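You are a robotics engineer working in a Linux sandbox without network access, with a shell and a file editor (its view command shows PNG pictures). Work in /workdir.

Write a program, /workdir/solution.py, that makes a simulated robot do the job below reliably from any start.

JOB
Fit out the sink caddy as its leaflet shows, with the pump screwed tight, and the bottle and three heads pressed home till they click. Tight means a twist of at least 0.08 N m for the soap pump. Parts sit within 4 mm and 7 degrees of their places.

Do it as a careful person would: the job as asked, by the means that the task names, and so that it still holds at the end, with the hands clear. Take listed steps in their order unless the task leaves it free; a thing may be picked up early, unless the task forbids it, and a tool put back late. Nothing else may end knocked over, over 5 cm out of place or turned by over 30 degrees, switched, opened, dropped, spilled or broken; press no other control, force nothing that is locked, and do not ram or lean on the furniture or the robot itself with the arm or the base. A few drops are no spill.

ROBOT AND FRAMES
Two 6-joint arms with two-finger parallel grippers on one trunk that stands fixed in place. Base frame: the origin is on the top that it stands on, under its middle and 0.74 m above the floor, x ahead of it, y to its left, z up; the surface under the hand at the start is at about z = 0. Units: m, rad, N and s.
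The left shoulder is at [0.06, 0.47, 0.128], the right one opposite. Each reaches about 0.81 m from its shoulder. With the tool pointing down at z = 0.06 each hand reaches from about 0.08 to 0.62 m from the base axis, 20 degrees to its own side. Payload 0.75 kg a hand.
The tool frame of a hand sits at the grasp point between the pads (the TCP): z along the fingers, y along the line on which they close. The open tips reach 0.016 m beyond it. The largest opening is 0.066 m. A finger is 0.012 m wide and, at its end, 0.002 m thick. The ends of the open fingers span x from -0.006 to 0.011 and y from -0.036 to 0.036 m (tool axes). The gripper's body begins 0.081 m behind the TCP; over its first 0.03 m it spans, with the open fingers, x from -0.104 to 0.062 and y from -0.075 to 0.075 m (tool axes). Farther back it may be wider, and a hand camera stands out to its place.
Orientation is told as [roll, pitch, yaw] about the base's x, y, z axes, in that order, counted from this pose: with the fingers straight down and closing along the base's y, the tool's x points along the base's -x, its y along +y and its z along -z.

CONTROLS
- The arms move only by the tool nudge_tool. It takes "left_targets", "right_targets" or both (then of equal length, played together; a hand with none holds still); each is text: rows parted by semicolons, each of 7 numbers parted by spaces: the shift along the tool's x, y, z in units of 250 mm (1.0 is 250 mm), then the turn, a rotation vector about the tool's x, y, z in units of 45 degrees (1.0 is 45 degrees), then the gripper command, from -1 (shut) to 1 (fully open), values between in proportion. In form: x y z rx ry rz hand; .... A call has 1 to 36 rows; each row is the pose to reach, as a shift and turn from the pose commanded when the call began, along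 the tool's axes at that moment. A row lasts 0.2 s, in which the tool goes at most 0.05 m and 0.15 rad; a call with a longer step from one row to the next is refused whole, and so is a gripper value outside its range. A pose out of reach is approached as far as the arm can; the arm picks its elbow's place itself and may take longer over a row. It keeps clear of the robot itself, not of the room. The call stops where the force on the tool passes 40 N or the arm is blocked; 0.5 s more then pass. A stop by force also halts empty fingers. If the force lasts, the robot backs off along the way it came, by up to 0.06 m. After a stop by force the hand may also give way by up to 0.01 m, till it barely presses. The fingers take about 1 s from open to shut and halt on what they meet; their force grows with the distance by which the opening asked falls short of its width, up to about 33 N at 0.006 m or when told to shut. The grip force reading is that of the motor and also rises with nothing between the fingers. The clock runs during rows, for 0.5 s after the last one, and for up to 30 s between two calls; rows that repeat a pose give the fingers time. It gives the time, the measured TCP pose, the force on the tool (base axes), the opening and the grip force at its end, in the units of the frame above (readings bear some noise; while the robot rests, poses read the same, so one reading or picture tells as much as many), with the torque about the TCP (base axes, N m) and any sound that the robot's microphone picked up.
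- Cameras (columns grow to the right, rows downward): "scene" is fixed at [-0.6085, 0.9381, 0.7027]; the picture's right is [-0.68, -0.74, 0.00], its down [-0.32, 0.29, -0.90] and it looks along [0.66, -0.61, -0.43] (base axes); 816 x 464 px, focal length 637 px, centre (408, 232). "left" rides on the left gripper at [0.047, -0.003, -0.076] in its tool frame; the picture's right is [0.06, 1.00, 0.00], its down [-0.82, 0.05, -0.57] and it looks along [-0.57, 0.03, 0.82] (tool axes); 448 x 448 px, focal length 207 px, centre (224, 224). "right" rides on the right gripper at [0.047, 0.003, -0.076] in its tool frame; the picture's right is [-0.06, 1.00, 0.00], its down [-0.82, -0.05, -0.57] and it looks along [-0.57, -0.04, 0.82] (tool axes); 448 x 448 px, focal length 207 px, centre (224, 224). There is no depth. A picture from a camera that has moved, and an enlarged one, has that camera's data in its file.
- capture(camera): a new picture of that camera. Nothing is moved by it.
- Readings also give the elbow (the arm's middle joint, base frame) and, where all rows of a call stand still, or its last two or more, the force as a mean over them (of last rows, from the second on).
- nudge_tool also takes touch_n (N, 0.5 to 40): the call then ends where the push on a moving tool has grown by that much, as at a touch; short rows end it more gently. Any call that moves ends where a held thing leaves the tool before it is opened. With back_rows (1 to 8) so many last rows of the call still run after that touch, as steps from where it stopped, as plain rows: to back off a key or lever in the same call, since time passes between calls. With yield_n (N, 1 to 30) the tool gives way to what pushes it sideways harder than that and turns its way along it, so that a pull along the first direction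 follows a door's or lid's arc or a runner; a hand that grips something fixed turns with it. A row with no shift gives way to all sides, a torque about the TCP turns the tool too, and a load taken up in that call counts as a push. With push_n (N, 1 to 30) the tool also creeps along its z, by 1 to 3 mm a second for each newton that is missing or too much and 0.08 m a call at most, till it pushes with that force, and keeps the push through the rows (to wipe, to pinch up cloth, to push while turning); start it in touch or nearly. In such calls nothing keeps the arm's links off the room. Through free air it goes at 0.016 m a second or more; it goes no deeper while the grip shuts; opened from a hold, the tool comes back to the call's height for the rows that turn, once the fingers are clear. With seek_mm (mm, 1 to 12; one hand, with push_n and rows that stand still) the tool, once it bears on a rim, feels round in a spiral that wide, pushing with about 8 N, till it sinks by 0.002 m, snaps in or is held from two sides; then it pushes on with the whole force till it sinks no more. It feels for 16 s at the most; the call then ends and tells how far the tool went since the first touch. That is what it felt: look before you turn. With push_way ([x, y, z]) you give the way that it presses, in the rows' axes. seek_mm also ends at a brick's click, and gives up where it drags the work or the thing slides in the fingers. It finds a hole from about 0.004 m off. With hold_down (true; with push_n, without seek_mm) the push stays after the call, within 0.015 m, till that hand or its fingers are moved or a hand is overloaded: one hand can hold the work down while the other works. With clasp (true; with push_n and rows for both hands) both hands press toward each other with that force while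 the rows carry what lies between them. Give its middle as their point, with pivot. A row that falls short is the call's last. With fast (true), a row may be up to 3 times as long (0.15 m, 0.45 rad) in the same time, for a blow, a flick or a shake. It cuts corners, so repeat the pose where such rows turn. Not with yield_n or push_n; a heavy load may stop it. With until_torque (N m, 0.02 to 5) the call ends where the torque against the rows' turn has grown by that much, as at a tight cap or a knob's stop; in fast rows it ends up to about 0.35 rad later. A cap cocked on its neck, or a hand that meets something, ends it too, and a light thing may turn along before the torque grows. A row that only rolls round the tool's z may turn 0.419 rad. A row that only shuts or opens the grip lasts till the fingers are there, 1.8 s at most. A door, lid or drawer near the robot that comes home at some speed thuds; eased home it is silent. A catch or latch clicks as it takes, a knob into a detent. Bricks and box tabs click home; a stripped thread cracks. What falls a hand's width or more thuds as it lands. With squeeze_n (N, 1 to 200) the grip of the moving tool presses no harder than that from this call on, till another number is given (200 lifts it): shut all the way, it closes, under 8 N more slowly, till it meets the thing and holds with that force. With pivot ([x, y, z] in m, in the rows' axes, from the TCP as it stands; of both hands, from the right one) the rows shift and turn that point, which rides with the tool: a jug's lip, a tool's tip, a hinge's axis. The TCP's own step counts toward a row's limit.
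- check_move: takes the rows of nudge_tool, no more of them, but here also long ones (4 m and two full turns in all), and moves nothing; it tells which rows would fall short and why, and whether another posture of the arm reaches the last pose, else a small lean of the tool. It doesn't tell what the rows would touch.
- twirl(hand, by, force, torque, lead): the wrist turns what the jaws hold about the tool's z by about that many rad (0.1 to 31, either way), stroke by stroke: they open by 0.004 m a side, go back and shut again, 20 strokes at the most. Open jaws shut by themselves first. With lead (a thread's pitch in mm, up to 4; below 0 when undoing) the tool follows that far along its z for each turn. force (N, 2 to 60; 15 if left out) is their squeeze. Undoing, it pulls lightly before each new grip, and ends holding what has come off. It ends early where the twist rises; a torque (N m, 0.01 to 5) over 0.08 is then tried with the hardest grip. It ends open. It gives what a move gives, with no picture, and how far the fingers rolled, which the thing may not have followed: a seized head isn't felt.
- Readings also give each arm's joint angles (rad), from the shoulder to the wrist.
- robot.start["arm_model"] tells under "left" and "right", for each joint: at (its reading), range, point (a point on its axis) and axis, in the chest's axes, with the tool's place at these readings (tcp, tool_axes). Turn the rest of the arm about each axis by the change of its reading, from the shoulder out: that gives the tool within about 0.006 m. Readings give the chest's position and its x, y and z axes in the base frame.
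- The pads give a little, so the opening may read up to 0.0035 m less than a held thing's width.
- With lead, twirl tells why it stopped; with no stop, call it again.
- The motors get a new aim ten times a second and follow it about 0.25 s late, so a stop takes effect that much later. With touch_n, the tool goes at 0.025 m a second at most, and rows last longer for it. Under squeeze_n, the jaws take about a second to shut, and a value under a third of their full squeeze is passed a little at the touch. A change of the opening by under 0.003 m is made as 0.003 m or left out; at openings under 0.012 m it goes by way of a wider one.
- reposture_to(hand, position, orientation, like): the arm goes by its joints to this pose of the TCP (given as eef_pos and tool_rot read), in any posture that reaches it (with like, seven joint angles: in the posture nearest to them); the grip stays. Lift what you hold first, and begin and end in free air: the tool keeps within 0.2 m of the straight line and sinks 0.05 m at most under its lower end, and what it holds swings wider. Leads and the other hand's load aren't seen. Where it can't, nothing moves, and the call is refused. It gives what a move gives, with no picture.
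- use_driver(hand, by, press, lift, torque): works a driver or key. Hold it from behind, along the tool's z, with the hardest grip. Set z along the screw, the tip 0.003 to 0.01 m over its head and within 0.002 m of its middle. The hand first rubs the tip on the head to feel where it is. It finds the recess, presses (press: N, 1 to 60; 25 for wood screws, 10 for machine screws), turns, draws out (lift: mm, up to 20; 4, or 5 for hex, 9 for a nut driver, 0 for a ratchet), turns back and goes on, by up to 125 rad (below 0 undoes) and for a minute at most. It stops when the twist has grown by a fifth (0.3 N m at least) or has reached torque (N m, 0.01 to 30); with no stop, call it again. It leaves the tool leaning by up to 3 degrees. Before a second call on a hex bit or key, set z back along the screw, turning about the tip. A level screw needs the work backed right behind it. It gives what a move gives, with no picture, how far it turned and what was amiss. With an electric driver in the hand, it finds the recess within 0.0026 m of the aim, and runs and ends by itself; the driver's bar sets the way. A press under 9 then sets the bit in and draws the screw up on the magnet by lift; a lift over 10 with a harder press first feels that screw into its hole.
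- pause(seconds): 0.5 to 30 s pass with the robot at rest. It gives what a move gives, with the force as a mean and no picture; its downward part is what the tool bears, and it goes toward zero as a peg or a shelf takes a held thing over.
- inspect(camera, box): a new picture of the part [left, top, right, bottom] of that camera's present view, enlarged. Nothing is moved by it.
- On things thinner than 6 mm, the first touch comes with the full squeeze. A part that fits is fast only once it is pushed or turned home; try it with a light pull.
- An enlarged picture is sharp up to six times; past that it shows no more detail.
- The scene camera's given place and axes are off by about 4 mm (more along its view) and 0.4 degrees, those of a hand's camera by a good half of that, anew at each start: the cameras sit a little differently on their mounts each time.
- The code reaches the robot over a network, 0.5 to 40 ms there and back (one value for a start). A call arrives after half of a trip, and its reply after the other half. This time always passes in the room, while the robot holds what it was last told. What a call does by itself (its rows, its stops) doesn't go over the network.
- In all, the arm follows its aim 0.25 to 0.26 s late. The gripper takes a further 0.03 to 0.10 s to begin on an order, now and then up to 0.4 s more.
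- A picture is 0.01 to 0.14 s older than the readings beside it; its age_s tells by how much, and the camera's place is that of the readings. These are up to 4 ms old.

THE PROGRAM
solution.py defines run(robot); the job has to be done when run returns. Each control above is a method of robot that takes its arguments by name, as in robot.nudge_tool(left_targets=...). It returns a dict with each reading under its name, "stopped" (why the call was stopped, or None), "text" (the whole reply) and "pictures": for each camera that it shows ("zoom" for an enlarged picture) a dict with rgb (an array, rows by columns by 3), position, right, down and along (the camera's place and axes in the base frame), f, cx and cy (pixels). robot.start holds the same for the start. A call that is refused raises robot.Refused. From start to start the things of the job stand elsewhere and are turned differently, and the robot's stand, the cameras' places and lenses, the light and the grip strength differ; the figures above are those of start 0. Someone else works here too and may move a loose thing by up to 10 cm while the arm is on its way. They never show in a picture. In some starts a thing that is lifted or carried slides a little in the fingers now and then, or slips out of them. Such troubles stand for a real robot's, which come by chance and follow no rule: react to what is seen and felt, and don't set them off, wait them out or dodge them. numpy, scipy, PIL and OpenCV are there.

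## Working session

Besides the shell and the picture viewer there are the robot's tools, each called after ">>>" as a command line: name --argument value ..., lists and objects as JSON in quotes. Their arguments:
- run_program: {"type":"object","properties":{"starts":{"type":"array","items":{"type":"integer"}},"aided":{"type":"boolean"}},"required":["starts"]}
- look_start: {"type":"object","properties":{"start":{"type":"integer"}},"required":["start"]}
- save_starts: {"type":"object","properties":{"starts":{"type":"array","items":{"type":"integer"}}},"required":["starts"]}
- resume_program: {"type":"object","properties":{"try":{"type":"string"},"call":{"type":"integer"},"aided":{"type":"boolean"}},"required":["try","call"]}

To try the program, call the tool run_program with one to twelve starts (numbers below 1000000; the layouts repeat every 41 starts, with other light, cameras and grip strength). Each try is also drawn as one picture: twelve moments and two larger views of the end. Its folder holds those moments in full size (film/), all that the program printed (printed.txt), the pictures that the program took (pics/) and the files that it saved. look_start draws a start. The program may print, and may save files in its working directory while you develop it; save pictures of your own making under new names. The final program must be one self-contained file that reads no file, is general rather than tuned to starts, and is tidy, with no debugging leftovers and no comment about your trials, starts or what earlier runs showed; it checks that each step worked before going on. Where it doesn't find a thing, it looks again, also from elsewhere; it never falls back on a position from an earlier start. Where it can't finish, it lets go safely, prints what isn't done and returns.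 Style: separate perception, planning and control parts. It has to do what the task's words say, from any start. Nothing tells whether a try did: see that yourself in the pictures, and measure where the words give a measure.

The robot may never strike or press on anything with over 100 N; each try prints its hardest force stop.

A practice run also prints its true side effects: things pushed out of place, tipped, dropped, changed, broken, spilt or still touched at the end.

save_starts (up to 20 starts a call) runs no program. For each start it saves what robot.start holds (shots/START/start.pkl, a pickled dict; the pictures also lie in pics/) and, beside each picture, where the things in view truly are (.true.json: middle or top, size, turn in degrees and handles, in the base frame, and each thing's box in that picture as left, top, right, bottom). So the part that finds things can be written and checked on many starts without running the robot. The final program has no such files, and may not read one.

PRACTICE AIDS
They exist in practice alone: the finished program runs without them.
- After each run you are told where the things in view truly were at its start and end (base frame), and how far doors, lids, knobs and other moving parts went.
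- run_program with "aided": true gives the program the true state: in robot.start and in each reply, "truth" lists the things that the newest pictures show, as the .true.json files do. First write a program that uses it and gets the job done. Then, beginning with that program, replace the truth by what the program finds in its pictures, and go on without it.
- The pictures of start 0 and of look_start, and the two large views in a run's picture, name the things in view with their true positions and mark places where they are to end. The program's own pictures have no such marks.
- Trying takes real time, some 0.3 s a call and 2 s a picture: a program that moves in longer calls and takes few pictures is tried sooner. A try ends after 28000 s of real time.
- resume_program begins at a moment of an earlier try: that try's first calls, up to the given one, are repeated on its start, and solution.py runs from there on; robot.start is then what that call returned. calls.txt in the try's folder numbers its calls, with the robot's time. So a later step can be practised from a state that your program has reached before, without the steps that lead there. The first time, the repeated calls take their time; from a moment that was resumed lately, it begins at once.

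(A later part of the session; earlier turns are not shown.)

```bash
cd /workdir; cat dev/src/70_control.py; cat dev/x7.py dev/drops.py dev/off.py dev/cp.py dev/chain.py
```

```text
# ======================================================================================
# Control: the two arms, their grippers and the cameras
# ======================================================================================

DEADBAND = np.array([0.8, 0.8, 1, 2, 2, 4]) * 1e-3
STIFFNESS = np.array([50, 285, 265, 25, 55, 15])
RESISTANCE = 10.0


@dataclass
class Load:
    """A part in a hand: the hold by which it was taken, its pose in the tool frame, the opening at
    which it was taken, the sideways correction of the aim while it is pushed and whether it has
    been heard to click in this grip."""
    part: Thing
    hold: Hold
    pose: np.ndarray
    gap: float
    trim: np.ndarray = 0.0
    clicked: bool = False

    @cached_property
    def shape(self):
        """The part's shape in the grip, where foam is as narrow as the fingers stand."""
        shape, across = self.part.shape, np.abs(self.hold.tool[:3, 1])
        return shape.scaled(1 - across * (1 - self.gap / self.hold.width)) if self.part.kind.soft else shape


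class Hand:
    """One arm with its gripper: its last readings and what it was last told (aim, as joint
    angles). adrift means that the robot has changed that command by itself."""

    def __init__(self, side, start):
        self.side, self.arm = side, Kinematics(side, start)
        self.opening = 1.0
        self.load = None
        self.aim = None
        self.adrift = False
        self.read(start)

    def read(self, reply):
        self.q = self.arm.joints(reply, self.side)
        self.gap = reply[self.side + "_finger_gap"]
        self.torque = np.array(reply[self.side + "_wrist_torque"])
        self.force = np.array(reply.get(self.side + "_mean force", reply[self.side + "_wrist_force"]))

    @property
    def tool(self):
        return self.arm.tool(self.q)

    def holds(self):
        """Whether the fingers still stand about as they did when they took their load."""
        return self.load is not None and self.gap > 0.6 * self.load.gap


class Rig:
    """The robot's controls in terms of joint paths, true poses and views. clicks counts the
    latches that were heard to take, and pops those that were heard to let go."""

    def __init__(self, robot):
        self.robot = robot
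        self.hands = {side: Hand(side, robot.start) for side in SIDES}
        self.pictures = {name: (p["f"], np.array([p["cx"], p["cy"]]), np.array(p["rgb"].shape[1::-1]))
                         for name, p in robot.start["pictures"].items()}
        self.scene_pose = camera_pose(robot.start["pictures"]["scene"])
        self.clicks = self.pops = 0

    def other(self, hand):
        return self.hands[SIDES[1 - SIDES.index(hand.side)]]

    def call(self, control, **arguments):
        try:
            reply = getattr(self.robot, control)(**arguments)
        except self.robot.Refused as refusal:
            raise Trouble(f"{control} was refused: {refusal}") from None
        if "left_eef_pos" in reply:
            for hand in self.hands.values():
                hand.read(reply)
        heard = str(reply.get("heard"))
        self.clicks += heard.count("snap") + heard.count("click")
        self.pops += heard.count("pop")
        return reply

    def set_aim(self, hand, q):
        """Makes the arm's command known exactly by stating it anew."""
        T = hand.arm.told_tool(q)
        R = (T @ DOWNWARD)[:3, :3]
        angles = [np.arctan2(R[2, 1], R[2, 2]), -np.arcsin(R[2, 0]), np.arctan2(R[1, 0], R[0, 0])]
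        self.call("reposture_to", hand=hand.side, position=T[:3, 3].tolist(),
                  orientation=[float(a) for a in angles], like=np.insert(q, 2, 0).tolist())
        hand.aim, hand.adrift = q, False

    def rows(self, hand, aims):
        """The rows for as many of the aims (joint angles) as one call can take."""
        steps = inverse(hand.arm.told_tool(hand.aim)) @ hand.arm.told_tool(aims[:36])
        turns = np.array([vector_of(T[:3, :3]) for T in steps])
        count = 1 + np.argmax(np.r_[length(turns[:-1]) > 2.4, True])
        return [" ".join(f"{value:.6f}" for value in (*(T[:3, 3] / 0.25), *(turn / (45 * DEG)), hand.opening))
                for T, turn in zip(steps[:count], turns)]

    def send(self, hand, aims, **options):
        """Plays one row for each of the aims; returns the last reply."""
        while len(aims):
            rows = self.rows(hand, aims)
            reply = self.call("nudge_tool", **{hand.side + "_targets": "; ".join(rows)}, **options)
            if reply["stopped"] or any("out of reach" in key for key in reply):
                hand.aim, hand.adrift = hand.q, True
                raise Trouble(reply["stopped"] or "the arm fell short of a pose")
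            hand.aim, aims = aims[len(rows) - 1], aims[len(rows):]
        MOVE(hand, reply)  #DEV
        return reply

    def check_reach(self, hand, T):
        q = hand.arm.reach(T[None], hand.q, 1.2)[0]
        rows = self.rows(hand, np.linspace(hand.aim, q - hand.arm.droop(q)[0], 8)[1:])
        if "fall short" in self.call("check_move", **{hand.side + "_targets": "; ".join(rows)})["text"]:
            raise OutOfReach("the arm cannot go all the way to the part")

    def grip(self, hand, gap, squeeze=200):
        hand.opening = 2 * gap / OPEN - 1
        self.send(hand, hand.aim[None], squeeze_n=squeeze)

    def pinch(self, hand, soft):
        """Shuts the fingers: hard, or lightly and with time for foam to give."""
        for _ in range(6 if soft else 1):
            gap = hand.gap
            self.grip(hand, 0, 8 if soft else 200)
            if abs(gap - hand.gap) < 0.5 * MM:
                break

    def slide(self, hand, *poses, speed=0.08, **options):
        """Takes the tool straight to each of the poses in turn."""
        way = []
        for start, end in zip((hand.tool, *poses), poses):
            twist = twist_between(start, end)
            shares = np.linspace(0, 1, int(length(twist[:3]) / (4 * MM) + length(twist[3:]) / 0.03) + 2)
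            way += [nudged(start, share * twist) for share in shares]
        self.follow(hand, hand.arm.reach(np.array(way), hand.q), speed, **options)

    def ease(self, hand, T, rounds=1, tolerance=0.6 * MM):
        """Corrects the command by the joints' misses, allowing for their friction, till the
        tool is at T or something resists. Returns the tool's miss."""
        q = hand.arm.reach(T[None], hand.q)[0]
        sag, lag = hand.arm.droop(q)
        for _ in range(rounds):
            away, miss = hand.tool[:3, 3] - T[:3, 3], q - hand.q
            distance = length(away)
            if distance < tolerance and np.abs(miss).max() < 0.012 or hand.force @ unit(away) > RESISTANCE:
                break
            leaning = np.clip((hand.aim - hand.q + sag) / lag, -1, 1)
            change = (np.abs(miss) > DEADBAND) * (miss + 0.8 * lag * (np.sign(miss) - leaning))
            self.send(hand, np.linspace(hand.aim, hand.aim + change, int(distance / (6 * MM) + np.abs(miss).max() / 0.05) + 3)[1:])
        return hand.tool[:3, 3] - T[:3, 3]

    def bear(self, hand, T, point, forces, roll=0.0):
        """Aims the tool at T and, one row each, bears on the point with the forces (N), while
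        the wrist rolls on by so much."""
        q = hand.arm.reach(T[None], hand.q)[0]
        sag, lag = hand.arm.droop(q)
        J = hand.arm.jacobian(q, point)
        sinking = np.clip(np.linalg.solve(J, [0, 0, -1, 0, 0, 0]), -1, 1)
        aims = q - sag + 0.6 * lag * sinking + forces @ J[:3] / STIFFNESS
        aims[:, 5] += np.linspace(0, roll, len(aims))
        ramp = np.linspace(hand.aim, aims[0], int(np.abs(aims[0] - hand.aim).max() / 0.03) + 1, endpoint=False)[1:]
        self.send(hand, np.vstack([ramp, aims]))

    def follow(self, hand, path, speed=0.22, rest=1, **options):
        """Goes along a dense path of joint angles, easing in and out."""
        sag, lag = hand.arm.droop(path)
        ahead = np.zeros_like(path)
        for k in range(1, len(path)):
            ahead[k] = np.clip(ahead[k - 1] + (path[k] - path[k - 1]) / 0.01, -1, 1)
        aims = densely([hand.aim, *(path - sag + 0.8 * lag * ahead)[1:]], 0.05)
        tools = hand.arm.told_tool(aims)
        turns = length(np.diff(tools[:, :3, :3], axis=0).reshape(-1, 9)) / np.sqrt(2)
        rows = np.r_[0, np.cumsum(np.maximum.reduce([
            length(np.diff(tools[:, :3, 3], axis=0)) / (0.2 * speed), turns / min(0.135, 1.2 * speed),
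            np.abs(np.diff(aims, axis=0)).max(1) / 0.2]) + 1e-9)]
        count = int(rows[-1]) + 3
        pace = np.minimum(np.minimum(np.arange(count), np.arange(count)[::-1]) * 0.4 + 0.3, 1.0)
        while pace.sum() < rows[-1]:
            pace = np.insert(pace, count // 2, 1.0)
        at = np.r_[np.cumsum(pace) / pace.sum(), np.ones(rest)] * rows[-1]
        return self.send(hand, np.stack([np.interp(at, rows, column) for column in aims.T], -1), **options)

    def station(self, camera):
        station = Station(camera, {s: h.q for s, h in self.hands.items()}, {s: h.gap for s, h in self.hands.items()})
        self.locate(station)
        return station

    def locate(self, station):
        """Works out from the present calibration where the station's camera and the robot were."""
        arms = {side: hand.arm for side, hand in self.hands.items()}
        arm = arms.get(station.camera)
        station.pose = arm.tool(station.joints[station.camera]) @ arm.mount if arm else self.scene_pose
        station.robot = Solids.joined([POLE.solids] + [
            arm_solids(arms[side], station.joints[side], station.gaps[side]) for side in SIDES])

    def picture(self, station, box=None):
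        if box is None:
            return View(station, self.call("capture", camera=station.camera)["pictures"][station.camera])
        return View(station, self.call("inspect", camera=station.camera, box=[int(b) for b in box])["pictures"]["zoom"])

    def close_up(self, station, points):
        """An enlarged picture that holds the points, as far as the camera sees them."""
        focal, centre, size = self.pictures[station.camera]
        local = apply(inverse(station.pose), points)
        pixels = np.clip(centre + focal * local[:, :2] / np.maximum(local[:, 2:], 0.01), 0, size)
        low, high = pixels.min(0), pixels.max(0)
        span = size * np.clip(np.max((high - low + 10) / size), 1 / 6, 1)
        corner = np.clip((low + high - span) / 2, 0, size - span)
        return self.picture(station, np.r_[corner, corner + span])


# ---- dev: drop each part once while it is carried ----
class Dropper(Job):
    def __init__(s, robot):
        super().__init__(robot); s.dropped = set(); s.rng = np.random.default_rng(int(os.getcwd().split('start')[-1]) + int(os.getcwd().split('/')[-1][:3])); s.armed = False
        send = s.rig.send

        def sending(hand, aims, **options):
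            if s.armed and hand.load and len(aims) > 8:
                s.armed = False; send(hand, aims[:s.rng.integers(5, min(len(aims), 14))]); LOG('DROP', hand.load.part.name, hand.tool[:3, 3] * 1e3)
                s.rig.grip(hand, min(hand.gap + 8 * MM, OPEN)); s.rig.grip(hand, 0)
                raise Trouble('dropped on purpose')
            return send(hand, aims, **options)
        s.rig.send = sending

    def pick(s, part, stance):
        super().pick(part, stance)
        if part not in s.dropped:
            s.dropped.add(part); s.armed = s.rng.random() < (1 if 'head' in part.name or 'first' in part.name else 0.45)

    def finish(s, part):
        try:
            if part.parent.fitted or part.parent is s.world.caddy: super().finish(part)
        except Trouble as t:
            print('FAILED', t); LOG('FAILED', t); s.rig.robot.capture(camera='scene'); pickle.dump(s.rig.robot.truths, open('truths.pkl', 'wb')); s.retreat(); s.empty_hands()
            s.world.parts.remove(part)
            for q in [q for q in s.world.parts if q.parent is part or q.parent.parent is part]: s.world.parts.remove(q)


Job = Dropper
import sys,glob,pickle,re,numpy as np
N={'first divider':'caddy divider','second divider':'caddy divider','bottle':'dish soap bottle','pump':'soap pump','pump head':'pump head','dish handle':'dish brush handle','cup handle':'cup brush handle','dish head':'dish brush head','cup head':'cup brush head'}
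for run in sorted(glob.glob('/workdir/runs/%03d_start*'%int(sys.argv[1]))):
    L=open(run+'/log.txt').read(); TT=pickle.load(open(run+'/truths.pkl','rb')); print(run.split('/')[-1])
    for m in re.finditer(r'DROP ([a-z ]+) \[(.*)\]\n(?:.*\n)*?TROUBLE (\d+)',L):
        name,p,n=m[1],np.array(m[2].split(),float)/1e3,int(m[3]); rest=L[m.end():]
        e=re.search(r'CHECKPOINT (?!%s|picked|released)'%name,rest); seg=rest[:e.start()] if e else rest
        c=re.search(r'CHECKPOINT %s (\d+)'%name,seg); n2=int(c[1]) if c else n+50
        C=[t for k,T in TT if n+12<k<=n2 for t in T if t['name']==N.get(name,'washing-up pad')][::-1]
        t=min(C,key=lambda t:round(np.linalg.norm(np.array(t['centre'][:2])-p[:2]),2) if N.get(name) in(None,'caddy divider') else 0,default=None)
        print('  %-14s cp %4d from %s ->'%(name,n2,(p*1e3).round().astype(int)),t and (t['centre'],t['tilt']),'FAILED' if 'FAILED' in seg else 'ok',seg.count('TROUBLE'))
import sys; sys.path.insert(0,'/workdir/dev')
from sol import *
from mont import mont
from layouts import things
class Fake:
    Refused=Exception
    def __init__(s,start): s.start=start
def load(run,name='st'):
    st,rec,start,X=pickle.load(open(f'{run}/{name}.pkl','rb')); rig=Rig(Fake(start)); out=[]
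    for s,e in X['errors'].items(): rig.hands[s].arm.set_errors(e)
    for cam,j,g,vs in st:
        S=Station(cam,j,g); rig.locate(S)
        out.append((S,[View(S,dict(rgb=r,f=f,cx=c[0]+.5,cy=c[1]+.5)) for r,f,c in vs]))
    X['rec']=rec; return rig,out,X
def truth(run): return things(int(run.rstrip('/').split('start')[1])%41)
def bgr(v): return v.rgb[...,::-1].copy()
def shot(run,n):
    D=pickle.load(open(f'/workdir/runs/{run}/see/{int(n):03d}.pkl','rb')); K=kit(); V=[]
    for j,f,c,T,R in D['views']:
        S=Station('x',{},{},T,Solids(R[0].astype(float),*R[1:])); V.append(View(S,dict(rgb=cv2.imdecode(j,1),f=f,cx=c[0]+.5,cy=c[1]+.5)))
    D['views']=V; D['thing']=K[D['name']]; D['blockers']=[Solids.joined([K[n].shape.solids.placed(T,.0007) for n,T in D['others'].items()])]; return D
from off import *
import sol
sol.LOG=lambda *a: print(*a)
def job(run,n):
    S=pickle.load(open(f'/workdir/runs/{run}/cp_{n}.pkl','rb')); J=Job(Fake(S['start'])); load_state(J,S); return J
from cp import *
import time
def show(s): return '%s lean %d slant %.2f cost %.2f w %d at %s'%(s.side,round(np.degrees(np.arccos(-s.tool[2,2]))),s.tool[2,1],s.cost,s.hold.width*1e3,(s.tool[:3,3]*1e3).round())
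def chain(J,p,quiet=False):
    keep=p.pose,p.rider_of; say=(lambda *a:0) if quiet else print; n=0
    try:
      for _ in range(4):
        t=time.time(); s=J.route(p).from_rest(); say('  pick',show(s),round(time.time()-t,1)); side,hold=s.side,s.hold; p.pose=p.rider_of=None; n+=1
        for _ in range(3):
            t=time.time(); purpose,s=J.route(p).from_hand(side,hold)
            if purpose!='hand': break
            say('  hand',show(s[0]),show(s[1]),round(time.time()-t,1)); side,hold=s[1].side,s[1].hold; n+=1
        say('  ',purpose,show(s),round(s.place[2,2],1),round(time.time()-t,1))
        if purpose=='seat': break
        p.pose=s.place
      else: n=0
    except Trouble as e: say('  FAIL',e); n=0
    p.pose,p.rider_of=keep; return n
sol.LOG=lambda *a:0
if __name__=='__main__':
  for a in sys.argv[1:]:
    run,n,name=a.split(':'); J=job(run,int(n)); p=J.world.things[name]; print(a,(apply(p.pose,p.shape.centre)*1e3).round(),p.pose[:3,2].round(2)); R=J.route(p)
    print('   starts',[(s[0],round(np.degrees(np.arccos(-h.tool[2,2])))) for (s,h),c in zip(R.options,R.starts.cost[0]) if np.isfinite(c)],'finishes',np.isfinite(R.finishes.cost).sum()); chain(J,p)
```

```bash
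cd /workdir; python3 dev/build.py; cat dev/build.py dev/ev.py; cat dev/resume.txt; df -h /workdir | tail -1; du -sh runs
```

```text
2921 lines
import glob,sys,re
def source(final=False,extra=(),upto='99'):
    out=[]
    for f in [f for f in sorted(glob.glob('/workdir/dev/src/*.py')) if f.split('/')[-1][:2]<=upto]+list(extra):
        for l in open(f):
            if final and l.rstrip().endswith('#DEV'): continue
            out.append(l)
    return ''.join(out)
if __name__=='__main__':
    a=sys.argv[1:]
    if a==['final']: s=source(True)
    else: s=source(False,['/workdir/dev/devtools.py']+a)
    open('/workdir/solution.py','w').write(s); open('/workdir/dev/sol.py','w').write(source(False,['/workdir/dev/devtools.py']))
    compile(s,'solution.py','exec'); print(len(s.splitlines()),'lines')
import sys,glob,pickle,re,numpy as np
WANT={'caddy divider':[(-39.5,38),(-4.5,38)],'washing-up pad':[(-57,53),(-22,53),(13,53)],'dish soap bottle':[(-113,58)],'soap pump':[(-113,83)],'pump head':[(-99.5,133.3)],
'dish brush handle':[(62,63.5)],'cup brush handle':[(118,73.5)],'dish brush head':[(62,126.7)],'cup brush head':[(118,155)]}
def judge(T):
    c=next(t for t in T if t['name']=='sink caddy'); a=np.radians(c['yaw']); R=np.array([[np.cos(a),np.sin(a),0],[-np.sin(a),np.cos(a),0],[0,0,1]]); out=[]
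    for n,W in WANT.items():
        G=sorted([((R@(np.array(t['centre'])-[*c['centre'][:2],0]))*1e3,t) for t in T if t['name']==n],key=lambda x:x[0][0])
        if len(G)!=len(W): out.append((n,99,0,0,None)); continue
        for (p,t),(x,z) in zip(G,W):
            per={'caddy divider':180,'washing-up pad':180,'dish soap bottle':90,'pump head':360}.get(n); yaw=(t['yaw']-c['yaw']+per/2)%per-per/2 if per else 0
            d=p-[x,0,z]; out.append((n,np.linalg.norm(d),yaw,min(t['tilt'],180-t['tilt']),d.round(1)))
    return out
if __name__=='__main__':
  for run in sorted(glob.glob('/workdir/runs/%03d_start*'%int(sys.argv[1])),key=lambda r:int(r.split('start')[1])):
    L=open(run+'/log.txt').read(); print('==',run.split('/')[-1],(re.findall('END.*',L) or ['running'])[0])
    try: print('  ',open(run+'/printed.txt').read().strip().replace('\n',' | ')[:600])
    except Exception: pass
    try: TT=pickle.load(open(run+'/truths.pkl','rb'))
    except Exception: continue
    if not TT: continue
    T=max((t for n,t in TT[-40:][::-1]),key=len); J=judge(T)
    print('   worst %.1f mm %.0f deg;'%(max(j[1] for j in J),max(np.hypot(j[2],j[3]) for j in J)),[(j[0],j[4],j[2],j[3]) for j in J if j[1]>3 or np.hypot(j[2],j[3])>4])
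runs/056_start4/cp_557.pkl
/dev/vda        252G   18G   64G  22% /
17G	runs
```

>>> run_program --starts '[34,35,36,37,38,39,40,27,22,41]' --aided true

```text
start 34: the program ran to its end; ended at 1501 s after 982 calls; force stops 0; side effects: none; picture: runs/063_start34/film.png
truly, at the start (base frame, m): sink caddy middle [0.301, -0.044, 0.021], turned -82.0 degrees; caddy divider middle [0.41, 0.295, 0.032], turned -90.0 degrees; caddy divider middle [0.41, 0.25, 0.032], turned -90.0 degrees; washing-up pad middle [0.113, 0.245, 0.013], turned 90.0 degrees; washing-up pad middle [0.547, 0.269, 0.013], turned 151.0 degrees; washing-up pad middle [0.298, 0.258, 0.013], turned -166.0 degrees; dish brush handle middle [0.449, -0.18, 0.054], turned -99.0 degrees; cup brush handle middle [0.32, -0.313, 0.064], turned -77.0 degrees; dish soap bottle middle [0.166, 0.118, 0.027], turned 170.0 degrees; soap pump middle [0.439, 0.04, 0.017], turned -23.0 degrees; pump head middle [0.123, -0.121, 0.011], turned -150.0 degrees; dish brush head middle [0.456, -0.241, 0.022], turned -78.0 degrees; cup brush head middle [0.418, -0.348, 0.02], turned -127.0 degrees; packing block middle [0.41, 0.25, 0.034], turned -90.0 degrees; caddy leaflet middle [0.607, -0.045, 0.133], turned -91.0 degrees
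truly, at the end (base frame, m): sink caddy middle [0.301, -0.044, 0.021], turned -82.0 degrees; caddy divider middle [0.3, -0.039, 0.038], turned -82.0 degrees; caddy divider middle [0.295, -0.004, 0.038], turned -82.0 degrees; washing-up pad middle [0.292, 0.012, 0.053], turned -82.0 degrees; washing-up pad middle [0.298, -0.023, 0.053], turned -81.0 degrees; washing-up pad middle [0.303, -0.056, 0.053], turned -82.0 degrees; dish brush handle middle [0.31, -0.106, 0.064], turned -107.0 degrees; cup brush handle middle [0.318, -0.16, 0.074], turned -133.0 degrees; dish soap bottle middle [0.284, 0.069, 0.058], turned -173.0 degrees; soap pump middle [0.284, 0.069, 0.083], turned 179.0 degrees; pump head middle [0.286, 0.055, 0.133], turned -80.0 degrees; dish brush head middle [0.31, -0.106, 0.127], turned 81.0 degrees; cup brush head middle [0.318, -0.161, 0.155], turned -142.0 degrees; packing block middle [0.41, 0.251, 0.034], turned -90.0 degrees
All parts are fitted.
snap pop snap snap snap snap

start 35: the program ran to its end; ended at 1712 s after 1176 calls; force stops 0; side effects: none; picture: runs/063_start35/film.png
truly, at the start (base frame, m): sink caddy middle [0.389, -0.149, 0.021], turned 76.0 degrees; caddy divider middle [0.436, 0.158, 0.032], turned -113.0 degrees; caddy divider middle [0.419, 0.116, 0.032], turned -113.0 degrees; washing-up pad middle [0.255, 0.274, 0.013], turned -173.0 degrees; washing-up pad middle [0.228, -0.186, 0.013], turned -11.0 degrees; washing-up pad middle [0.554, 0.206, 0.013], turned -41.0 degrees; dish brush handle middle [0.377, -0.344, 0.054], turned -57.0 degrees; cup brush handle middle [0.325, -0.354, 0.064], turned -84.0 degrees; dish soap bottle middle [0.149, 0.112, 0.027], turned -71.0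 degrees; soap pump middle [0.409, 0.32, 0.017], turned -100.0 degrees; pump head middle [0.117, -0.082, 0.011], turned -40.0 degrees; dish brush head middle [0.475, -0.415, 0.022], turned -63.0 degrees; cup brush head middle [0.328, -0.473, 0.02], turned 166.0 degrees; packing block middle [0.419, 0.116, 0.034], turned -113.0 degrees; caddy leaflet middle [0.615, -0.123, 0.133], turned -93.0 degrees
truly, at the end (base frame, m): sink caddy middle [0.389, -0.149, 0.021], turned 76.0 degrees; caddy divider middle [0.388, -0.154, 0.038], turned 76.0 degrees; caddy divider middle [0.379, -0.188, 0.038], turned 76.0 degrees; washing-up pad middle [0.374, -0.205, 0.053], turned 76.0 degrees; washing-up pad middle [0.383, -0.172, 0.053], turned -102.0 degrees; washing-up pad middle [0.395, -0.135, 0.053], turned 76.0 degrees; dish brush handle middle [0.404, -0.088, 0.064], turned -138.0 degrees; cup brush handle middle [0.418, -0.034, 0.074], turned -65.0 degrees; dish soap bottle middle [0.361, -0.259, 0.058], turned -14.0 degrees; soap pump middle [0.361, -0.259, 0.083], turned -84.0 degrees; pump head middle [0.365, -0.246, 0.133], turned 76.0 degrees; dish brush head middle [0.405, -0.088, 0.127], turned 5.0 degrees; cup brush head middle [0.418, -0.034, 0.155], turned -119.0 degrees
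Trying again: the pump is not where it was expected.
All parts are fitted.
snap pop snap snap snap snap

start 36: the program ran to its end; ended at 779 s after 652 calls; force stops 0; side effects: none; picture: runs/063_start36/film.png
truly, at the start (base frame, m): sink caddy middle [0.305, -0.132, 0.021], turned 92.0 degrees; caddy divider middle [0.37, 0.156, 0.032], turned -91.0 degrees; caddy divider middle [0.369, 0.111, 0.032], turned -91.0 degrees; washing-up pad middle [0.178, 0.054, 0.013], turned 163.0 degrees; washing-up pad middle [0.439, -0.05, 0.013], turned -122.0 degrees; washing-up pad middle [0.128, -0.071, 0.013], turned 72.0 degrees; dish brush handle middle [0.408, -0.363, 0.054], turned -79.0 degrees; cup brush handle middle [0.405, -0.413, 0.064], turned -108.0 degrees; dish soap bottle middle [0.416, -0.18, 0.027], turned -95.0 degrees; pump head middle [0.17, -0.187, 0.011], turned 9.0 degrees; dish brush head middle [0.234, -0.374, 0.022], turned -61.0 degrees; cup brush head middle [0.13, -0.277, 0.02], turned -50.0 degrees; packing block middle [0.369, 0.111, 0.034], turned -91.0 degrees; caddy leaflet middle [0.603, -0.087, 0.133], turned -91.0 degrees
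truly, at the end (base frame, m): sink caddy middle [0.305, -0.132, 0.021], turned 92.0 degrees; caddy divider middle [0.37, 0.157, 0.032], turned -91.0 degrees; caddy divider middle [0.274, 0.178, 0.035], turned -89.0 degrees; washing-up pad middle [0.178, 0.054, 0.013], turned 163.0 degrees; washing-up pad middle [0.439, -0.05, 0.013], turned -122.0 degrees; washing-up pad middle [0.128, -0.071, 0.013], turned 72.0 degrees; dish brush handle middle [0.408, -0.363, 0.054], turned -79.0 degrees; cup brush handle middle [0.405, -0.413, 0.064], turned -108.0 degrees; dish soap bottle middle [0.416, -0.18, 0.027], turned -95.0 degrees; soap pump middle [0.314, 0.344, 0.017], turned -168.0 degrees; pump head middle [0.17, -0.187, 0.011], turned 9.0 degrees; dish brush head middle [0.234, -0.374, 0.022], turned -61.0 degrees; cup brush head middle [0.13, -0.277, 0.02], turned -50.0 degrees
Trying again: there is no free way for the arm.
Trying again: there is no free way for the arm.
Trying again: the first divider was not found.
Trying again: the first divider was not found.
Trying again: the first divider was not found.
Trying again: the first divider was not found.
Giving up: the first divider could not be fitted.
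Not done: first divider, second divider, bottle, pump, pump head, dish handle, cup handle, dish head, cup head, blue pad, yellow pad, red pad.

start 37: the program ran to its end; ended at 1157 s after 814 calls; force stops 0; side effects: none; picture: runs/063_start37/film.png
truly, at the start (base frame, m): sink caddy middle [0.29, 0.05, 0.021], turned -90.0 degrees; caddy divider middle [0.42, 0.422, 0.032], turned -79.0 degrees; caddy divider middle [0.429, 0.378, 0.032], turned -79.0 degrees; washing-up pad middle [0.241, 0.503, 0.013], turned 50.0 degrees; washing-up pad middle [0.221, 0.367, 0.013], turned 109.0 degrees; washing-up pad middle [0.286, 0.273, 0.013], turned 109.0 degrees; dish brush handle middle [0.293, -0.158, 0.054], turned -57.0 degrees; cup brush handle middle [0.233, -0.22, 0.064], turned -80.0 degrees; dish soap bottle middle [0.405, 0.041, 0.027], turned -131.0 degrees; soap pump middle [0.11, 0.245, 0.017], turned 114.0 degrees; pump head middle [0.196, 0.026, 0.011], turned -112.0 degrees; cup brush head middle [0.156, -0.063, 0.02], turned 112.0 degrees; packing block middle [0.429, 0.378, 0.034], turned -79.0 degrees; caddy leaflet middle [0.552, 0.025, 0.133], turned -94.0 degrees
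truly, at the end (base frame, m): sink caddy middle [0.29, 0.05, 0.021], turned -90.0 degrees; caddy divider middle [0.289, 0.055, 0.038], turned 90.0 degrees; caddy divider middle [0.289, 0.09, 0.038], turned -90.0 degrees; washing-up pad middle [0.241, 0.503, 0.013], turned 50.0 degrees; washing-up pad middle [0.221, 0.367, 0.013], turned 109.0 degrees; washing-up pad middle [0.286, 0.273, 0.013], turned 109.0 degrees; dish brush handle middle [0.293, -0.158, 0.054], turned -57.0 degrees; cup brush handle middle [0.233, -0.22, 0.064], turned -80.0 degrees; dish soap bottle middle [0.289, 0.163, 0.058], turned -179.0 degrees; soap pump middle [0.288, 0.157, 0.09], turned -89.0 degrees; pump head middle [0.196, 0.026, 0.011], turned -112.0 degrees; dish brush head middle [0.096, -0.33, 0.022], turned -10.0 degrees; cup brush head middle [0.156, -0.063, 0.02], turned 112.0 degrees; packing block middle [0.429, 0.378, 0.034], turned -79.0 degrees
Trying again: the pump does not sit right yet.
Trying again: the pump does not sit right yet.
Trying again: the pump does not sit right yet.
Trying again: the pump does not sit right yet.
Trying again: the pump does not sit right yet.
Trying again: the pump does not sit right yet.
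Giving up: the pump could not be fitted.
Not done: pump, pump head, dish handle, cup handle, dish head, cup head, blue pad, yellow pad, red pad.
snap pop snap pop snap pop snap pop snap pop snap

start 38: the program ran to its end; ended at 1531 s after 1054 calls; force stops 0; side effects: none; picture: runs/063_start38/film.png
truly, at the start (base frame, m): sink caddy middle [0.34, 0.0, 0.021], turned -90.0 degrees; caddy divider middle [0.385, 0.323, 0.032], turned -109.0 degrees; caddy divider middle [0.37, 0.28, 0.032], turned -109.0 degrees; washing-up pad middle [0.251, 0.47, 0.013], turned 70.0 degrees; washing-up pad middle [0.116, 0.123, 0.013], turned 176.0 degrees; washing-up pad middle [0.188, -0.009, 0.013], turned -41.0 degrees; dish brush handle middle [0.281, -0.194, 0.054], turned -56.0 degrees; cup brush handle middle [0.378, -0.329, 0.064], turned -81.0 degrees; dish soap bottle middle [0.447, -0.012, 0.027], turned -175.0 degrees; soap pump middle [0.547, 0.253, 0.017], turned -3.0 degrees; pump head middle [0.182, -0.155, 0.011], turned -15.0 degrees; dish brush head middle [0.223, 0.073, 0.022], turned -146.0 degrees; cup brush head middle [0.418, -0.42, 0.02], turned 51.0 degrees; packing block middle [0.37, 0.28, 0.034], turned -109.0 degrees; caddy leaflet middle [0.611, -0.056, 0.133], turned -87.0 degrees
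truly, at the end (base frame, m): sink caddy middle [0.34, 0.0, 0.021], turned -90.0 degrees; caddy divider middle [0.34, 0.005, 0.038], turned -90.0 degrees; caddy divider middle [0.34, 0.04, 0.038], turned -90.0 degrees; washing-up pad middle [0.34, 0.057, 0.053], turned 90.0 degrees; washing-up pad middle [0.341, 0.023, 0.053], turned 88.0 degrees; washing-up pad middle [0.34, -0.015, 0.053], turned 90.0 degrees; dish brush handle middle [0.34, -0.061, 0.064], turned 75.0 degrees; cup brush handle middle [0.34, -0.117, 0.074], turned 6.0 degrees; dish soap bottle middle [0.34, 0.113, 0.058], turned 180.0 degrees; soap pump middle [0.34, 0.113, 0.083], turned 49.0 degrees; pump head middle [0.34, 0.1, 0.133], turned -90.0 degrees; dish brush head middle [0.34, -0.061, 0.127], turned -150.0 degrees; cup brush head middle [0.34, -0.117, 0.155], turned -152.0 degrees; packing block middle [0.369, 0.282, 0.034], turned -109.0 degrees
Trying again: the yellow pad does not sit right yet.
All parts are fitted.
snap pop snap snap snap snap

start 39: the program ran to its end; ended at 1751 s after 1204 calls; force stops 0; side effects: none; picture: runs/063_start39/film.png
truly, at the start (base frame, m): sink caddy middle [0.24, 0.094, 0.021], turned 84.0 degrees; caddy divider middle [0.485, 0.394, 0.032], turned -126.0 degrees; caddy divider middle [0.458, 0.358, 0.032], turned -126.0 degrees; washing-up pad middle [0.322, 0.426, 0.013], turned -91.0 degrees; washing-up pad middle [0.206, 0.312, 0.013], turned -162.0 degrees; washing-up pad middle [0.037, 0.294, 0.013], turned 91.0 degrees; dish brush handle middle [0.288, -0.218, 0.054], turned -96.0 degrees; cup brush handle middle [0.48, -0.231, 0.064], turned -113.0 degrees; dish soap bottle middle [0.046, 0.156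, 0.027], turned 120.0 degrees; soap pump middle [0.392, 0.081, 0.017], turned 144.0 degrees; pump head middle [0.349, 0.188, 0.011], turned 75.0 degrees; dish brush head middle [0.239, -0.316, 0.022], turned -118.0 degrees; cup brush head middle [0.279, -0.126, 0.02], turned -72.0 degrees; caddy leaflet middle [0.572, 0.039, 0.133], turned -89.0 degrees; packing block middle [0.458, 0.358, 0.034], turned -126.0 degrees
truly, at the end (base frame, m): sink caddy middle [0.24, 0.094, 0.021], turned 83.0 degrees; caddy divider middle [0.24, 0.089, 0.038], turned -97.0 degrees; caddy divider middle [0.235, 0.054, 0.038], turned -97.0 degrees; washing-up pad middle [0.234, 0.039, 0.053], turned -97.0 degrees; washing-up pad middle [0.238, 0.073, 0.053], turned -98.0 degrees; washing-up pad middle [0.244, 0.107, 0.053], turned -95.0 degrees; dish brush handle middle [0.247, 0.155, 0.064], turned 155.0 degrees; cup brush handle middle [0.253, 0.211, 0.074], turned -21.0 degrees; dish soap bottle middle [0.228, -0.018, 0.058], turned 83.0 degrees; soap pump middle [0.228, -0.018, 0.083], turned 110.0 degrees; pump head middle [0.229, -0.005, 0.133], turned 83.0 degrees; dish brush head middle [0.247, 0.155, 0.127], turned 51.0 degrees; cup brush head middle [0.253, 0.211, 0.156], turned 9.0 degrees; packing block middle [0.458, 0.358, 0.034], turned -126.0 degrees
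Trying again: the pump is not where it was expected.
Trying again: the blue pad does not sit right yet.
All parts are fitted.
snap pop snap pop snap snap snap snap

start 40: the program ran to its end; ended at 1505 s after 1019 calls; force stops 0; side effects: none; picture: runs/063_start40/film.png
truly, at the start (base frame, m): sink caddy middle [0.303, -0.062, 0.021], turned 90.0 degrees; caddy divider middle [0.5, 0.339, 0.032], turned -76.0 degrees; caddy divider middle [0.511, 0.295, 0.032], turned -76.0 degrees; washing-up pad middle [0.355, 0.219, 0.013], turned -144.0 degrees; washing-up pad middle [0.269, 0.405, 0.013], turned -131.0 degrees; washing-up pad middle [0.493, 0.459, 0.013], turned -14.0 degrees; dish brush handle middle [0.423, -0.182, 0.054], turned -127.0 degrees; cup brush handle middle [0.338, -0.319, 0.064], turned -106.0 degrees; dish soap bottle middle [0.158, 0.0, 0.027], turned -1.0 degrees; soap pump middle [0.145, 0.2, 0.017], turned -41.0 degrees; pump head middle [0.198, -0.164, 0.011], turned 43.0 degrees; dish brush head middle [0.279, -0.407, 0.022], turned 89.0 degrees; cup brush head middle [0.117, -0.279, 0.02], turned -24.0 degrees; caddy leaflet middle [0.556, -0.131, 0.133], turned -89.0 degrees; packing block middle [0.511, 0.295, 0.034], turned -76.0 degrees
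truly, at the end (base frame, m): sink caddy middle [0.304, -0.061, 0.021], turned 90.0 degrees; caddy divider middle [0.304, -0.066, 0.038], turned -90.0 degrees; caddy divider middle [0.304, -0.101, 0.038], turned -90.0 degrees; washing-up pad middle [0.303, -0.117, 0.053], turned 90.0 degrees; washing-up pad middle [0.303, -0.083, 0.053], turned -91.0 degrees; washing-up pad middle [0.303, -0.048, 0.053], turned 90.0 degrees; dish brush handle middle [0.305, 0.0, 0.064], turned 166.0 degrees; cup brush handle middle [0.305, 0.057, 0.074], turned -64.0 degrees; dish soap bottle middle [0.303, -0.175, 0.058], turned -180.0 degrees; soap pump middle [0.303, -0.175, 0.083], turned 148.0 degrees; pump head middle [0.303, -0.161, 0.133], turned 89.0 degrees; dish brush head middle [0.305, 0.0, 0.127], turned 53.0 degrees; cup brush head middle [0.305, 0.057, 0.155], turned -90.0 degrees; packing block middle [0.511, 0.295, 0.034], turned -76.0 degrees
All parts are fitted.
snap pop snap snap snap snap

start 27: the program ran to its end; ended at 662 s after 465 calls; force stops 0; side effects: none; picture: runs/063_start27/film.png
truly, at the start (base frame, m): sink caddy middle [0.259, -0.225, 0.021], turned 0.0 degrees; caddy divider middle [0.399, 0.213, 0.032], turned -114.0 degrees; caddy divider middle [0.38, 0.172, 0.032], turned -114.0 degrees; washing-up pad middle [0.355, 0.335, 0.013], turned 28.0 degrees; washing-up pad middle [0.251, 0.347, 0.013], turned -19.0 degrees; washing-up pad middle [0.538, 0.185, 0.013], turned 70.0 degrees; dish brush handle middle [0.329, -0.314, 0.054], turned -79.0 degrees; cup brush handle middle [0.533, -0.375, 0.064], turned -67.0 degrees; dish soap bottle middle [0.173, 0.062, 0.027], turned 107.0 degrees; soap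 pump middle [0.4, 0.088, 0.017], turned 59.0 degrees; pump head middle [0.462, -0.153, 0.011], turned 97.0 degrees; dish brush head middle [0.261, -0.016, 0.022], turned 163.0 degrees; cup brush head middle [0.37, -0.558, 0.02], turned -78.0 degrees; packing block middle [0.38, 0.172, 0.034], turned -114.0 degrees; caddy leaflet middle [0.609, -0.127, 0.133], turned -90.0 degrees
truly, at the end (base frame, m): sink caddy middle [0.258, -0.223, 0.021], turned -1.0 degrees; caddy divider middle [0.137, -0.084, 0.002], turned 16.0 degrees; caddy divider middle [0.219, -0.222, 0.038], turned 179.0 degrees; washing-up pad middle [0.355, 0.335, 0.013], turned 28.0 degrees; washing-up pad middle [0.251, 0.347, 0.013], turned -19.0 degrees; washing-up pad middle [0.538, 0.185, 0.013], turned 70.0 degrees; dish brush handle middle [0.329, -0.314, 0.054], turned -79.0 degrees; cup brush handle middle [0.533, -0.375, 0.064], turned -67.0 degrees; dish soap bottle middle [0.173, 0.062, 0.027], turned 107.0 degrees; soap pump middle [0.431, 0.069, 0.017], turned -31.0 degrees; pump head middle [0.462, -0.153, 0.011], turned 97.0 degrees; dish brush head middle [0.261, -0.016, 0.022], turned 163.0 degrees; cup brush head middle [0.37, -0.558, 0.02], turned -78.0 degrees; packing block middle [0.379, 0.169, 0.034], turned -112.0 degrees
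Trying again: the fingers met something on their way in.
Trying again: stopped in row 5 (left hand): the arm was blocked (hand on the other arm); the commanded pose is now the measured one.
Trying again: stopped in row 5 (left hand): the arm was blocked (hand on the other arm); the commanded pose is now the measured one.
Trying again: stopped in row 5 (left hand): the arm was blocked (hand on the other arm); the commanded pose is now the measured one.
Trying again: the second divider does not go in.
Trying again: the second divider does not go in.
Giving up: the second divider could not be fitted.
Not done: second divider, bottle, pump, pump head, dish handle, cup handle, dish head, cup head, blue pad, yellow pad, red pad.

start 22: the program ran to its end; ended at 1672 s after 1155 calls; force stops 0; side effects: none; picture: runs/063_start22/film.png
truly, at the start (base frame, m): sink caddy middle [0.34, -0.1, 0.021], turned -90.0 degrees; caddy divider middle [0.444, 0.228, 0.032], turned -104.0 degrees; caddy divider middle [0.433, 0.184, 0.032], turned -104.0 degrees; washing-up pad middle [0.459, 0.353, 0.013], turned -35.0 degrees; washing-up pad middle [0.242, 0.228, 0.013], turned 85.0 degrees; washing-up pad middle [0.453, 0.015, 0.013], turned 113.0 degrees; dish brush handle middle [0.432, -0.335, 0.054], turned -63.0 degrees; cup brush handle middle [0.513, -0.398, 0.064], turned -96.0 degrees; dish soap bottle middle [0.116, -0.064, 0.027], turned -16.0 degrees; soap pump middle [0.223, -0.117, 0.017], turned -106.0 degrees; pump head middle [0.204, 0.08, 0.011], turned 145.0 degrees; cup brush head middle [0.364, -0.391, 0.02], turned 143.0 degrees; packing block middle [0.433, 0.184, 0.034], turned -104.0 degrees; caddy leaflet middle [0.619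, -0.142, 0.133], turned -90.0 degrees
truly, at the end (base frame, m): sink caddy middle [0.339, -0.099, 0.021], turned -90.0 degrees; caddy divider middle [0.339, -0.094, 0.038], turned -90.0 degrees; caddy divider middle [0.34, -0.059, 0.038], turned -90.0 degrees; washing-up pad middle [0.337, -0.043, 0.053], turned 90.0 degrees; washing-up pad middle [0.339, -0.078, 0.053], turned -91.0 degrees; washing-up pad middle [0.339, -0.112, 0.053], turned 90.0 degrees; dish brush handle middle [0.34, -0.162, 0.064], turned 11.0 degrees; cup brush handle middle [0.339, -0.217, 0.074], turned -74.0 degrees; dish soap bottle middle [0.339, 0.014, 0.058], turned 180.0 degrees; soap pump middle [0.339, 0.014, 0.083], turned 169.0 degrees; pump head middle [0.339, 0.001, 0.133], turned -90.0 degrees; dish brush head middle [0.34, -0.162, 0.127], turned -179.0 degrees; cup brush head middle [0.339, -0.217, 0.155], turned -118.0 degrees; packing block middle [0.431, 0.184, 0.034], turned -103.0 degrees
Trying again: stopped in row 7 (right hand): the held thing left the tool; the commanded pose is now the measured one.
All parts are fitted.
snap pop snap pop snap snap snap snap

start 41: the program ran to its end; ended at 1885 s after 1312 calls; force stops 0; side effects: none; picture: runs/063_start41/film.png
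truly, at the start (base frame, m): sink caddy middle [0.373, 0.043, 0.021], turned -85.0 degrees; caddy divider middle [0.391, 0.422, 0.032], turned -98.0 degrees; caddy divider middle [0.385, 0.378, 0.032], turned -98.0 degrees; washing-up pad middle [0.208, 0.243, 0.013], turned -88.0 degrees; washing-up pad middle [0.08, 0.143, 0.013], turned -88.0 degrees; washing-up pad middle [0.239, 0.026, 0.013], turned 166.0 degrees; dish brush handle middle [0.36, -0.154, 0.054], turned -66.0 degrees; cup brush handle middle [0.287, -0.175, 0.064], turned -64.0 degrees; soap pump middle [0.276, 0.289, 0.017], turned -80.0 degrees; pump head middle [0.106, 0.269, 0.011], turned 79.0 degrees; dish brush head middle [0.368, -0.226, 0.022], turned -173.0 degrees; cup brush head middle [0.237, -0.346, 0.02], turned -19.0 degrees; caddy leaflet middle [0.559, 0.087, 0.133], turned -88.0 degrees; packing block middle [0.385, 0.378, 0.034], turned -98.0 degrees
truly, at the end (base frame, m): sink caddy middle [0.373, 0.043, 0.021], turned -85.0 degrees; caddy divider middle [0.373, 0.048, 0.038], turned -85.0 degrees; caddy divider middle [0.37, 0.083, 0.038], turned -85.0 degrees; washing-up pad middle [0.369, 0.099, 0.053], turned 95.0 degrees; washing-up pad middle [0.37, 0.063, 0.053], turned 95.0 degrees; washing-up pad middle [0.373, 0.029, 0.053], turned 95.0 degrees; dish brush handle middle [0.379, -0.018, 0.064], turned -62.0 degrees; cup brush handle middle [0.384, -0.074, 0.074], turned -143.0 degrees; dish soap bottle middle [0.363, 0.155, 0.058], turned -174.0 degrees; soap pump middle [0.363, 0.155, 0.083], turned -158.0 degrees; pump head middle [0.365, 0.142, 0.133], turned -85.0 degrees; dish brush head middle [0.379, -0.018, 0.127], turned -170.0 degrees; cup brush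 head middle [0.384, -0.075, 0.155], turned -156.0 degrees; packing block middle [0.384, 0.378, 0.034], turned -98.0 degrees
Trying again: the second divider does not go in.
Trying again: the second divider does not go in.
Trying again: the second divider does not go in.
Trying again: the arm fell short of a pose.
Trying again: the pump head is not where it was expected.
All parts are fitted.
snap snap snap snap
```

```bash
cd /workdir; python3 dev/ev.py 63; cat dev/lg.sh; cut -c1-170 runs/063_start36/log.txt | grep -v "candidate\|confirm" | head -90
```

```text
== 063_start22 END 1155 1672.3 cpu 123
   Trying again: stopped in row 7 (right hand): the held thing left the tool; the commanded pose is now the measured one. | All parts are fitted. | snap pop snap pop snap snap snap snap
   worst 2.2 mm 1 deg; []
== 063_start27 END 465 661.5 cpu 54
   Trying again: the fingers met something on their way in. | Trying again: stopped in row 5 (left hand): the arm was blocked (hand on the other arm); the commanded pose is now the measured one. | Trying again: stopped in row 5 (left hand): the arm was blocked (hand on the other arm); the commanded pose is now the measured one. | Trying again: stopped in row 5 (left hand): the arm was blocked (hand on the other arm); the commanded pose is now the measured one. | Trying again: the second divider does not go in. | Trying again: the second divider does not go in. | Giving up: the second divider coul
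   worst 572.6 mm 115 deg; [('caddy divider', array([-83.9, 136.9, -36. ]), 17.0, 90), ('caddy divider', array([-34.5,   0.3,   0. ]), 0.0, 0), ('washing-up pad', array([ 40.1, 569.8, -40. ]), -18.0, 90), ('washing-up pad', array([109.2, 559.6, -40. ]), 29.0, 90), ('washing-up pad', array([259.8, 412.8, -40. ]), 71.0, 90), ('dish soap bottle', array([ 23. , 283.5, -31. ]), 18.0, 90), ('soap pump', array([280.9, 295. , -66. ]), 0, 90), ('pump head', array([ 302.2,   73.5, -122.3]), 98.0, 0), ('dish brush handle', array([ 10.6, -89.7,  -9.5]), 0, 0), ('cup brush handle', array([ 159.6, -147.2,   -9.5]), 0, 0), ('dish brush head', array([ -62.6,  207. , -104.7]), 0, 0), ('cup brush head', array([-2.00e-01, -3.33e+02, -1.35e+02]), 0, 90)]
== 063_start34 END 982 1500.8 cpu 106
   All parts are fitted. | snap pop snap snap snap snap
   worst 1.7 mm 2 deg; []
== 063_start35 END 1176 1711.5 cpu 121
   Trying again: the pump is not where it was expected. | All parts are fitted. | snap pop snap snap snap snap
   worst 3.2 mm 2 deg; [('washing-up pad', array([ 2. , -2.4,  0. ]), 0.0, 0)]
== 063_start36 END 652 779.3 cpu 95
   Trying again: there is no free way for the arm. | Trying again: there is no free way for the arm. | Trying again: the first divider was not found. | Trying again: the first divider was not found. | Trying again: the first divider was not found. | Trying again: the first divider was not found. | Giving up: the first divider could not be fitted. | Not done: first divider, second divider, bottle, pump, pump head, dish handle, cup handle, dish head, cup head, blue pad, yellow pad, red pad.
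   worst 592.6 mm 115 deg; [('caddy divider', array([326.1, -75. ,  -6. ]), -3.0, 0), ('caddy divider', array([315.4,  20.2,  -3. ]), -1.0, 90), ('washing-up pad', array([124.1, 174.8, -40. ]), -20.0, 90), ('washing-up pad', array([  99.3, -136.8,  -40. ]), -34.0, 90), ('washing-up pad', array([177.3, 120.4, -40. ]), 71.0, 90), ('dish soap bottle', array([  61.2, -109.3,  -31. ]), -7.0, 90), ('soap pump', array([588.4, -25.6, -66. ]), 0, 90), ('pump head', array([  49.2,  136.8, -122.3]), -83.0, 0), ('dish brush handle', array([-296.5,  -94.9,   -9.5]), 0, 0), ('cup brush handle', array([-402.3,  -90.1,   -9.5]), 0, 0), ('dish brush head', array([-301.4,   79.4, -104.7]), 0, 0), ('cup brush head', array([-256.8,  180. , -135. ]), 0, 90)]
== 063_start37 END 814 1157.2 cpu 88
   Trying again: the pump does not sit right yet. | Trying again: the pump does not sit right yet. | Trying again: the pump does not sit right yet. | Trying again: the pump does not sit right yet. | Trying again: the pump does not sit right yet. | Trying again: the pump does not sit right yet. | Giving up: the pump could not be fitted. | Not done: pump, pump head, dish handle, cup handle, dish head, cup head, blue pad, yellow pad, red pad. | snap pop snap pop snap pop snap pop snap pop snap
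   worst 401.0 mm 98 deg; [('washing-up pad', array([-396.,  -49.,  -40.]), -40.0, 90), ('washing-up pad', array([-295.,  -69.,  -40.]), 19.0, 90), ('washing-up pad', array([-236.,   -4.,  -40.]), 19.0, 90), ('soap pump', array([ 6., -2.,  7.]), 0, 0), ('pump head', array([ 123.5,  -94. , -122.3]), -22.0, 0), ('dish brush handle', array([146. ,   3. ,  -9.5]), 0, 0), ('cup brush handle', array([152. , -57. ,  -9.5]), 0, 0), ('dish brush head', array([ 318. , -194. , -104.7]), 0, 0), ('cup brush head', array([  -5., -134., -135.]), 0, 90)]
== 063_start38 END 1054 1530.8 cpu 116
   Trying again: the yellow pad does not sit right yet. | All parts are fitted. | snap pop snap snap snap snap
   worst 2.0 mm 2 deg; []
== 063_start39 END 1204 1750.7 cpu 132
   Trying again: the pump is not where it was expected. | Trying again: the blue pad does not sit right yet. | All parts are fitted. | snap pop snap pop snap snap snap snap
   worst 2.4 mm 2 deg; []
== 063_start40 END 1019 1504.5 cpu 108
   All parts are fitted. | snap pop snap snap snap snap
   worst 1.5 mm 1 deg; []
== 063_start41 END 1312 1884.7 cpu 127
   Trying again: the second divider does not go in. | Trying again: the second divider does not go in. | Trying again: the second divider does not go in. | Trying again: the arm fell short of a pose. | Trying again: the pump head is not where it was expected. | All parts are fitted. | snap snap snap snap
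   worst 2.2 mm 1 deg; []
#!/bin/bash
# lg.sh RUN_START [from-pattern] [lines]
f=$(ls -d /workdir/runs/$(printf %03d $((10#${1%_*})))_start${1#*_})/log.txt
cut -c1-150 $f | grep -v "confirm\|caddy sup\|check_move None" | sed -n "/${2:-.}/,\$p" | head -${3:-150}
calibration [12, 15] [ 2.1  1.9  1.7  2.3  3.4  1.7  2.8  2.6 11.   2.1  3.9  2.1  2.1  1.9  1.5  3.6  1.8  2.8  2.3  3.3  1.2  1.5  1.3  2.3  3.   3.4  1.3]
   seek leaflet [600.15 -95.09 132.5 ]
   seek block [369.35 107.62  34.  ]
   seek first divider [369.37 107.15  31.68]
   seek second divider [371.09 152.23  32.15]
   seek bottle [ 410.62 -185.38   26.78]
   seek blue pad [177.15  54.1   12.4 ]
   seek yellow pad [436.02 -54.79  12.4 ]
   seek red pad [124.7  -70.11  12.4 ]
   seek cup head [ 122.75 -276.41   19.99]
   seek cup handle [ 395.5  -417.73   63.49]
   seek dish head [ 225.62 -375.63   21.64]
   seek pump [319.44 341.83  17.01]
   seek dish handle [ 399.75 -367.8    53.49]
   seek pump head [ 164.76 -187.07   10.34]
CHECKPOINT first divider 115 t 168.0 cpu 22
   route first divider hand 2.3
   pick left lean 54 up 0.0 cost 0.6 [342.57 109.02  57.69]
  [1] block sup 0.91 seen 780 moved [-0.1 -0.7 -0. ] mm [-0.   0.   0.1] deg
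  [2] first divider sup 1.00 seen 70 moved [-0.   0.2  0.2] mm [ 0.2  0.  -1. ] deg
   call 119 check_move None {'every row is in reach': ''}
  [3] first divider sup 1.00 seen 70 moved [-0.1  0.7  0. ] mm [ 1.1 -0.3  0.6] deg
   eased in [ 0.16 -0.82  0.05] [ 1.5 -2.3 -1.2]
   grasp gap 0.0027
  [4] first divider in the hand sup 1.00 seen 110 moved [ 0.4 -0.   0.4] mm [-0.1  0.1  0. ] deg
CHECKPOINT picked 130 t 203.3 cpu 31
   route first divider hand 1.7
   hand left lean 29 up 0.0 cost 0.26 [200.     1.54 270.3 ]
  [5] first divider in the hand sup 0.96 seen 114 moved [ 0.  -1.2 -1. ] mm [ 2.3 -0.2  0.1] deg
TROUBLE 132 there is no free way for the arm
CHECKPOINT first divider 190 t 270.0 cpu 39
   route first divider hand 1.7
   hand left lean 29 up 0.0 cost 0.26 [200.     1.54 270.3 ]
  [6] first divider in the hand sup 1.00 seen 112 moved [ 0.  -0.2  0.5] mm [ 0.7 -0.   0.1] deg
TROUBLE 192 there is no free way for the arm
   seek first divider None
   seek first divider None
CHECKPOINT first divider 307 t 410.6 cpu 53
TROUBLE 307 the first divider was not found
   seek first divider None
   seek first divider None
CHECKPOINT first divider 421 t 526.1 cpu 66
TROUBLE 421 the first divider was not found
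   seek first divider None
   seek first divider None
CHECKPOINT first divider 531 t 638.5 cpu 79
TROUBLE 531 the first divider was not found
   seek first divider None
   seek first divider None
CHECKPOINT first divider 643 t 763.6 cpu 91
TROUBLE 643 the first divider was not found
CHECKPOINT end 651 t 779.3 cpu 95
END 652 779.3 cpu 95
```

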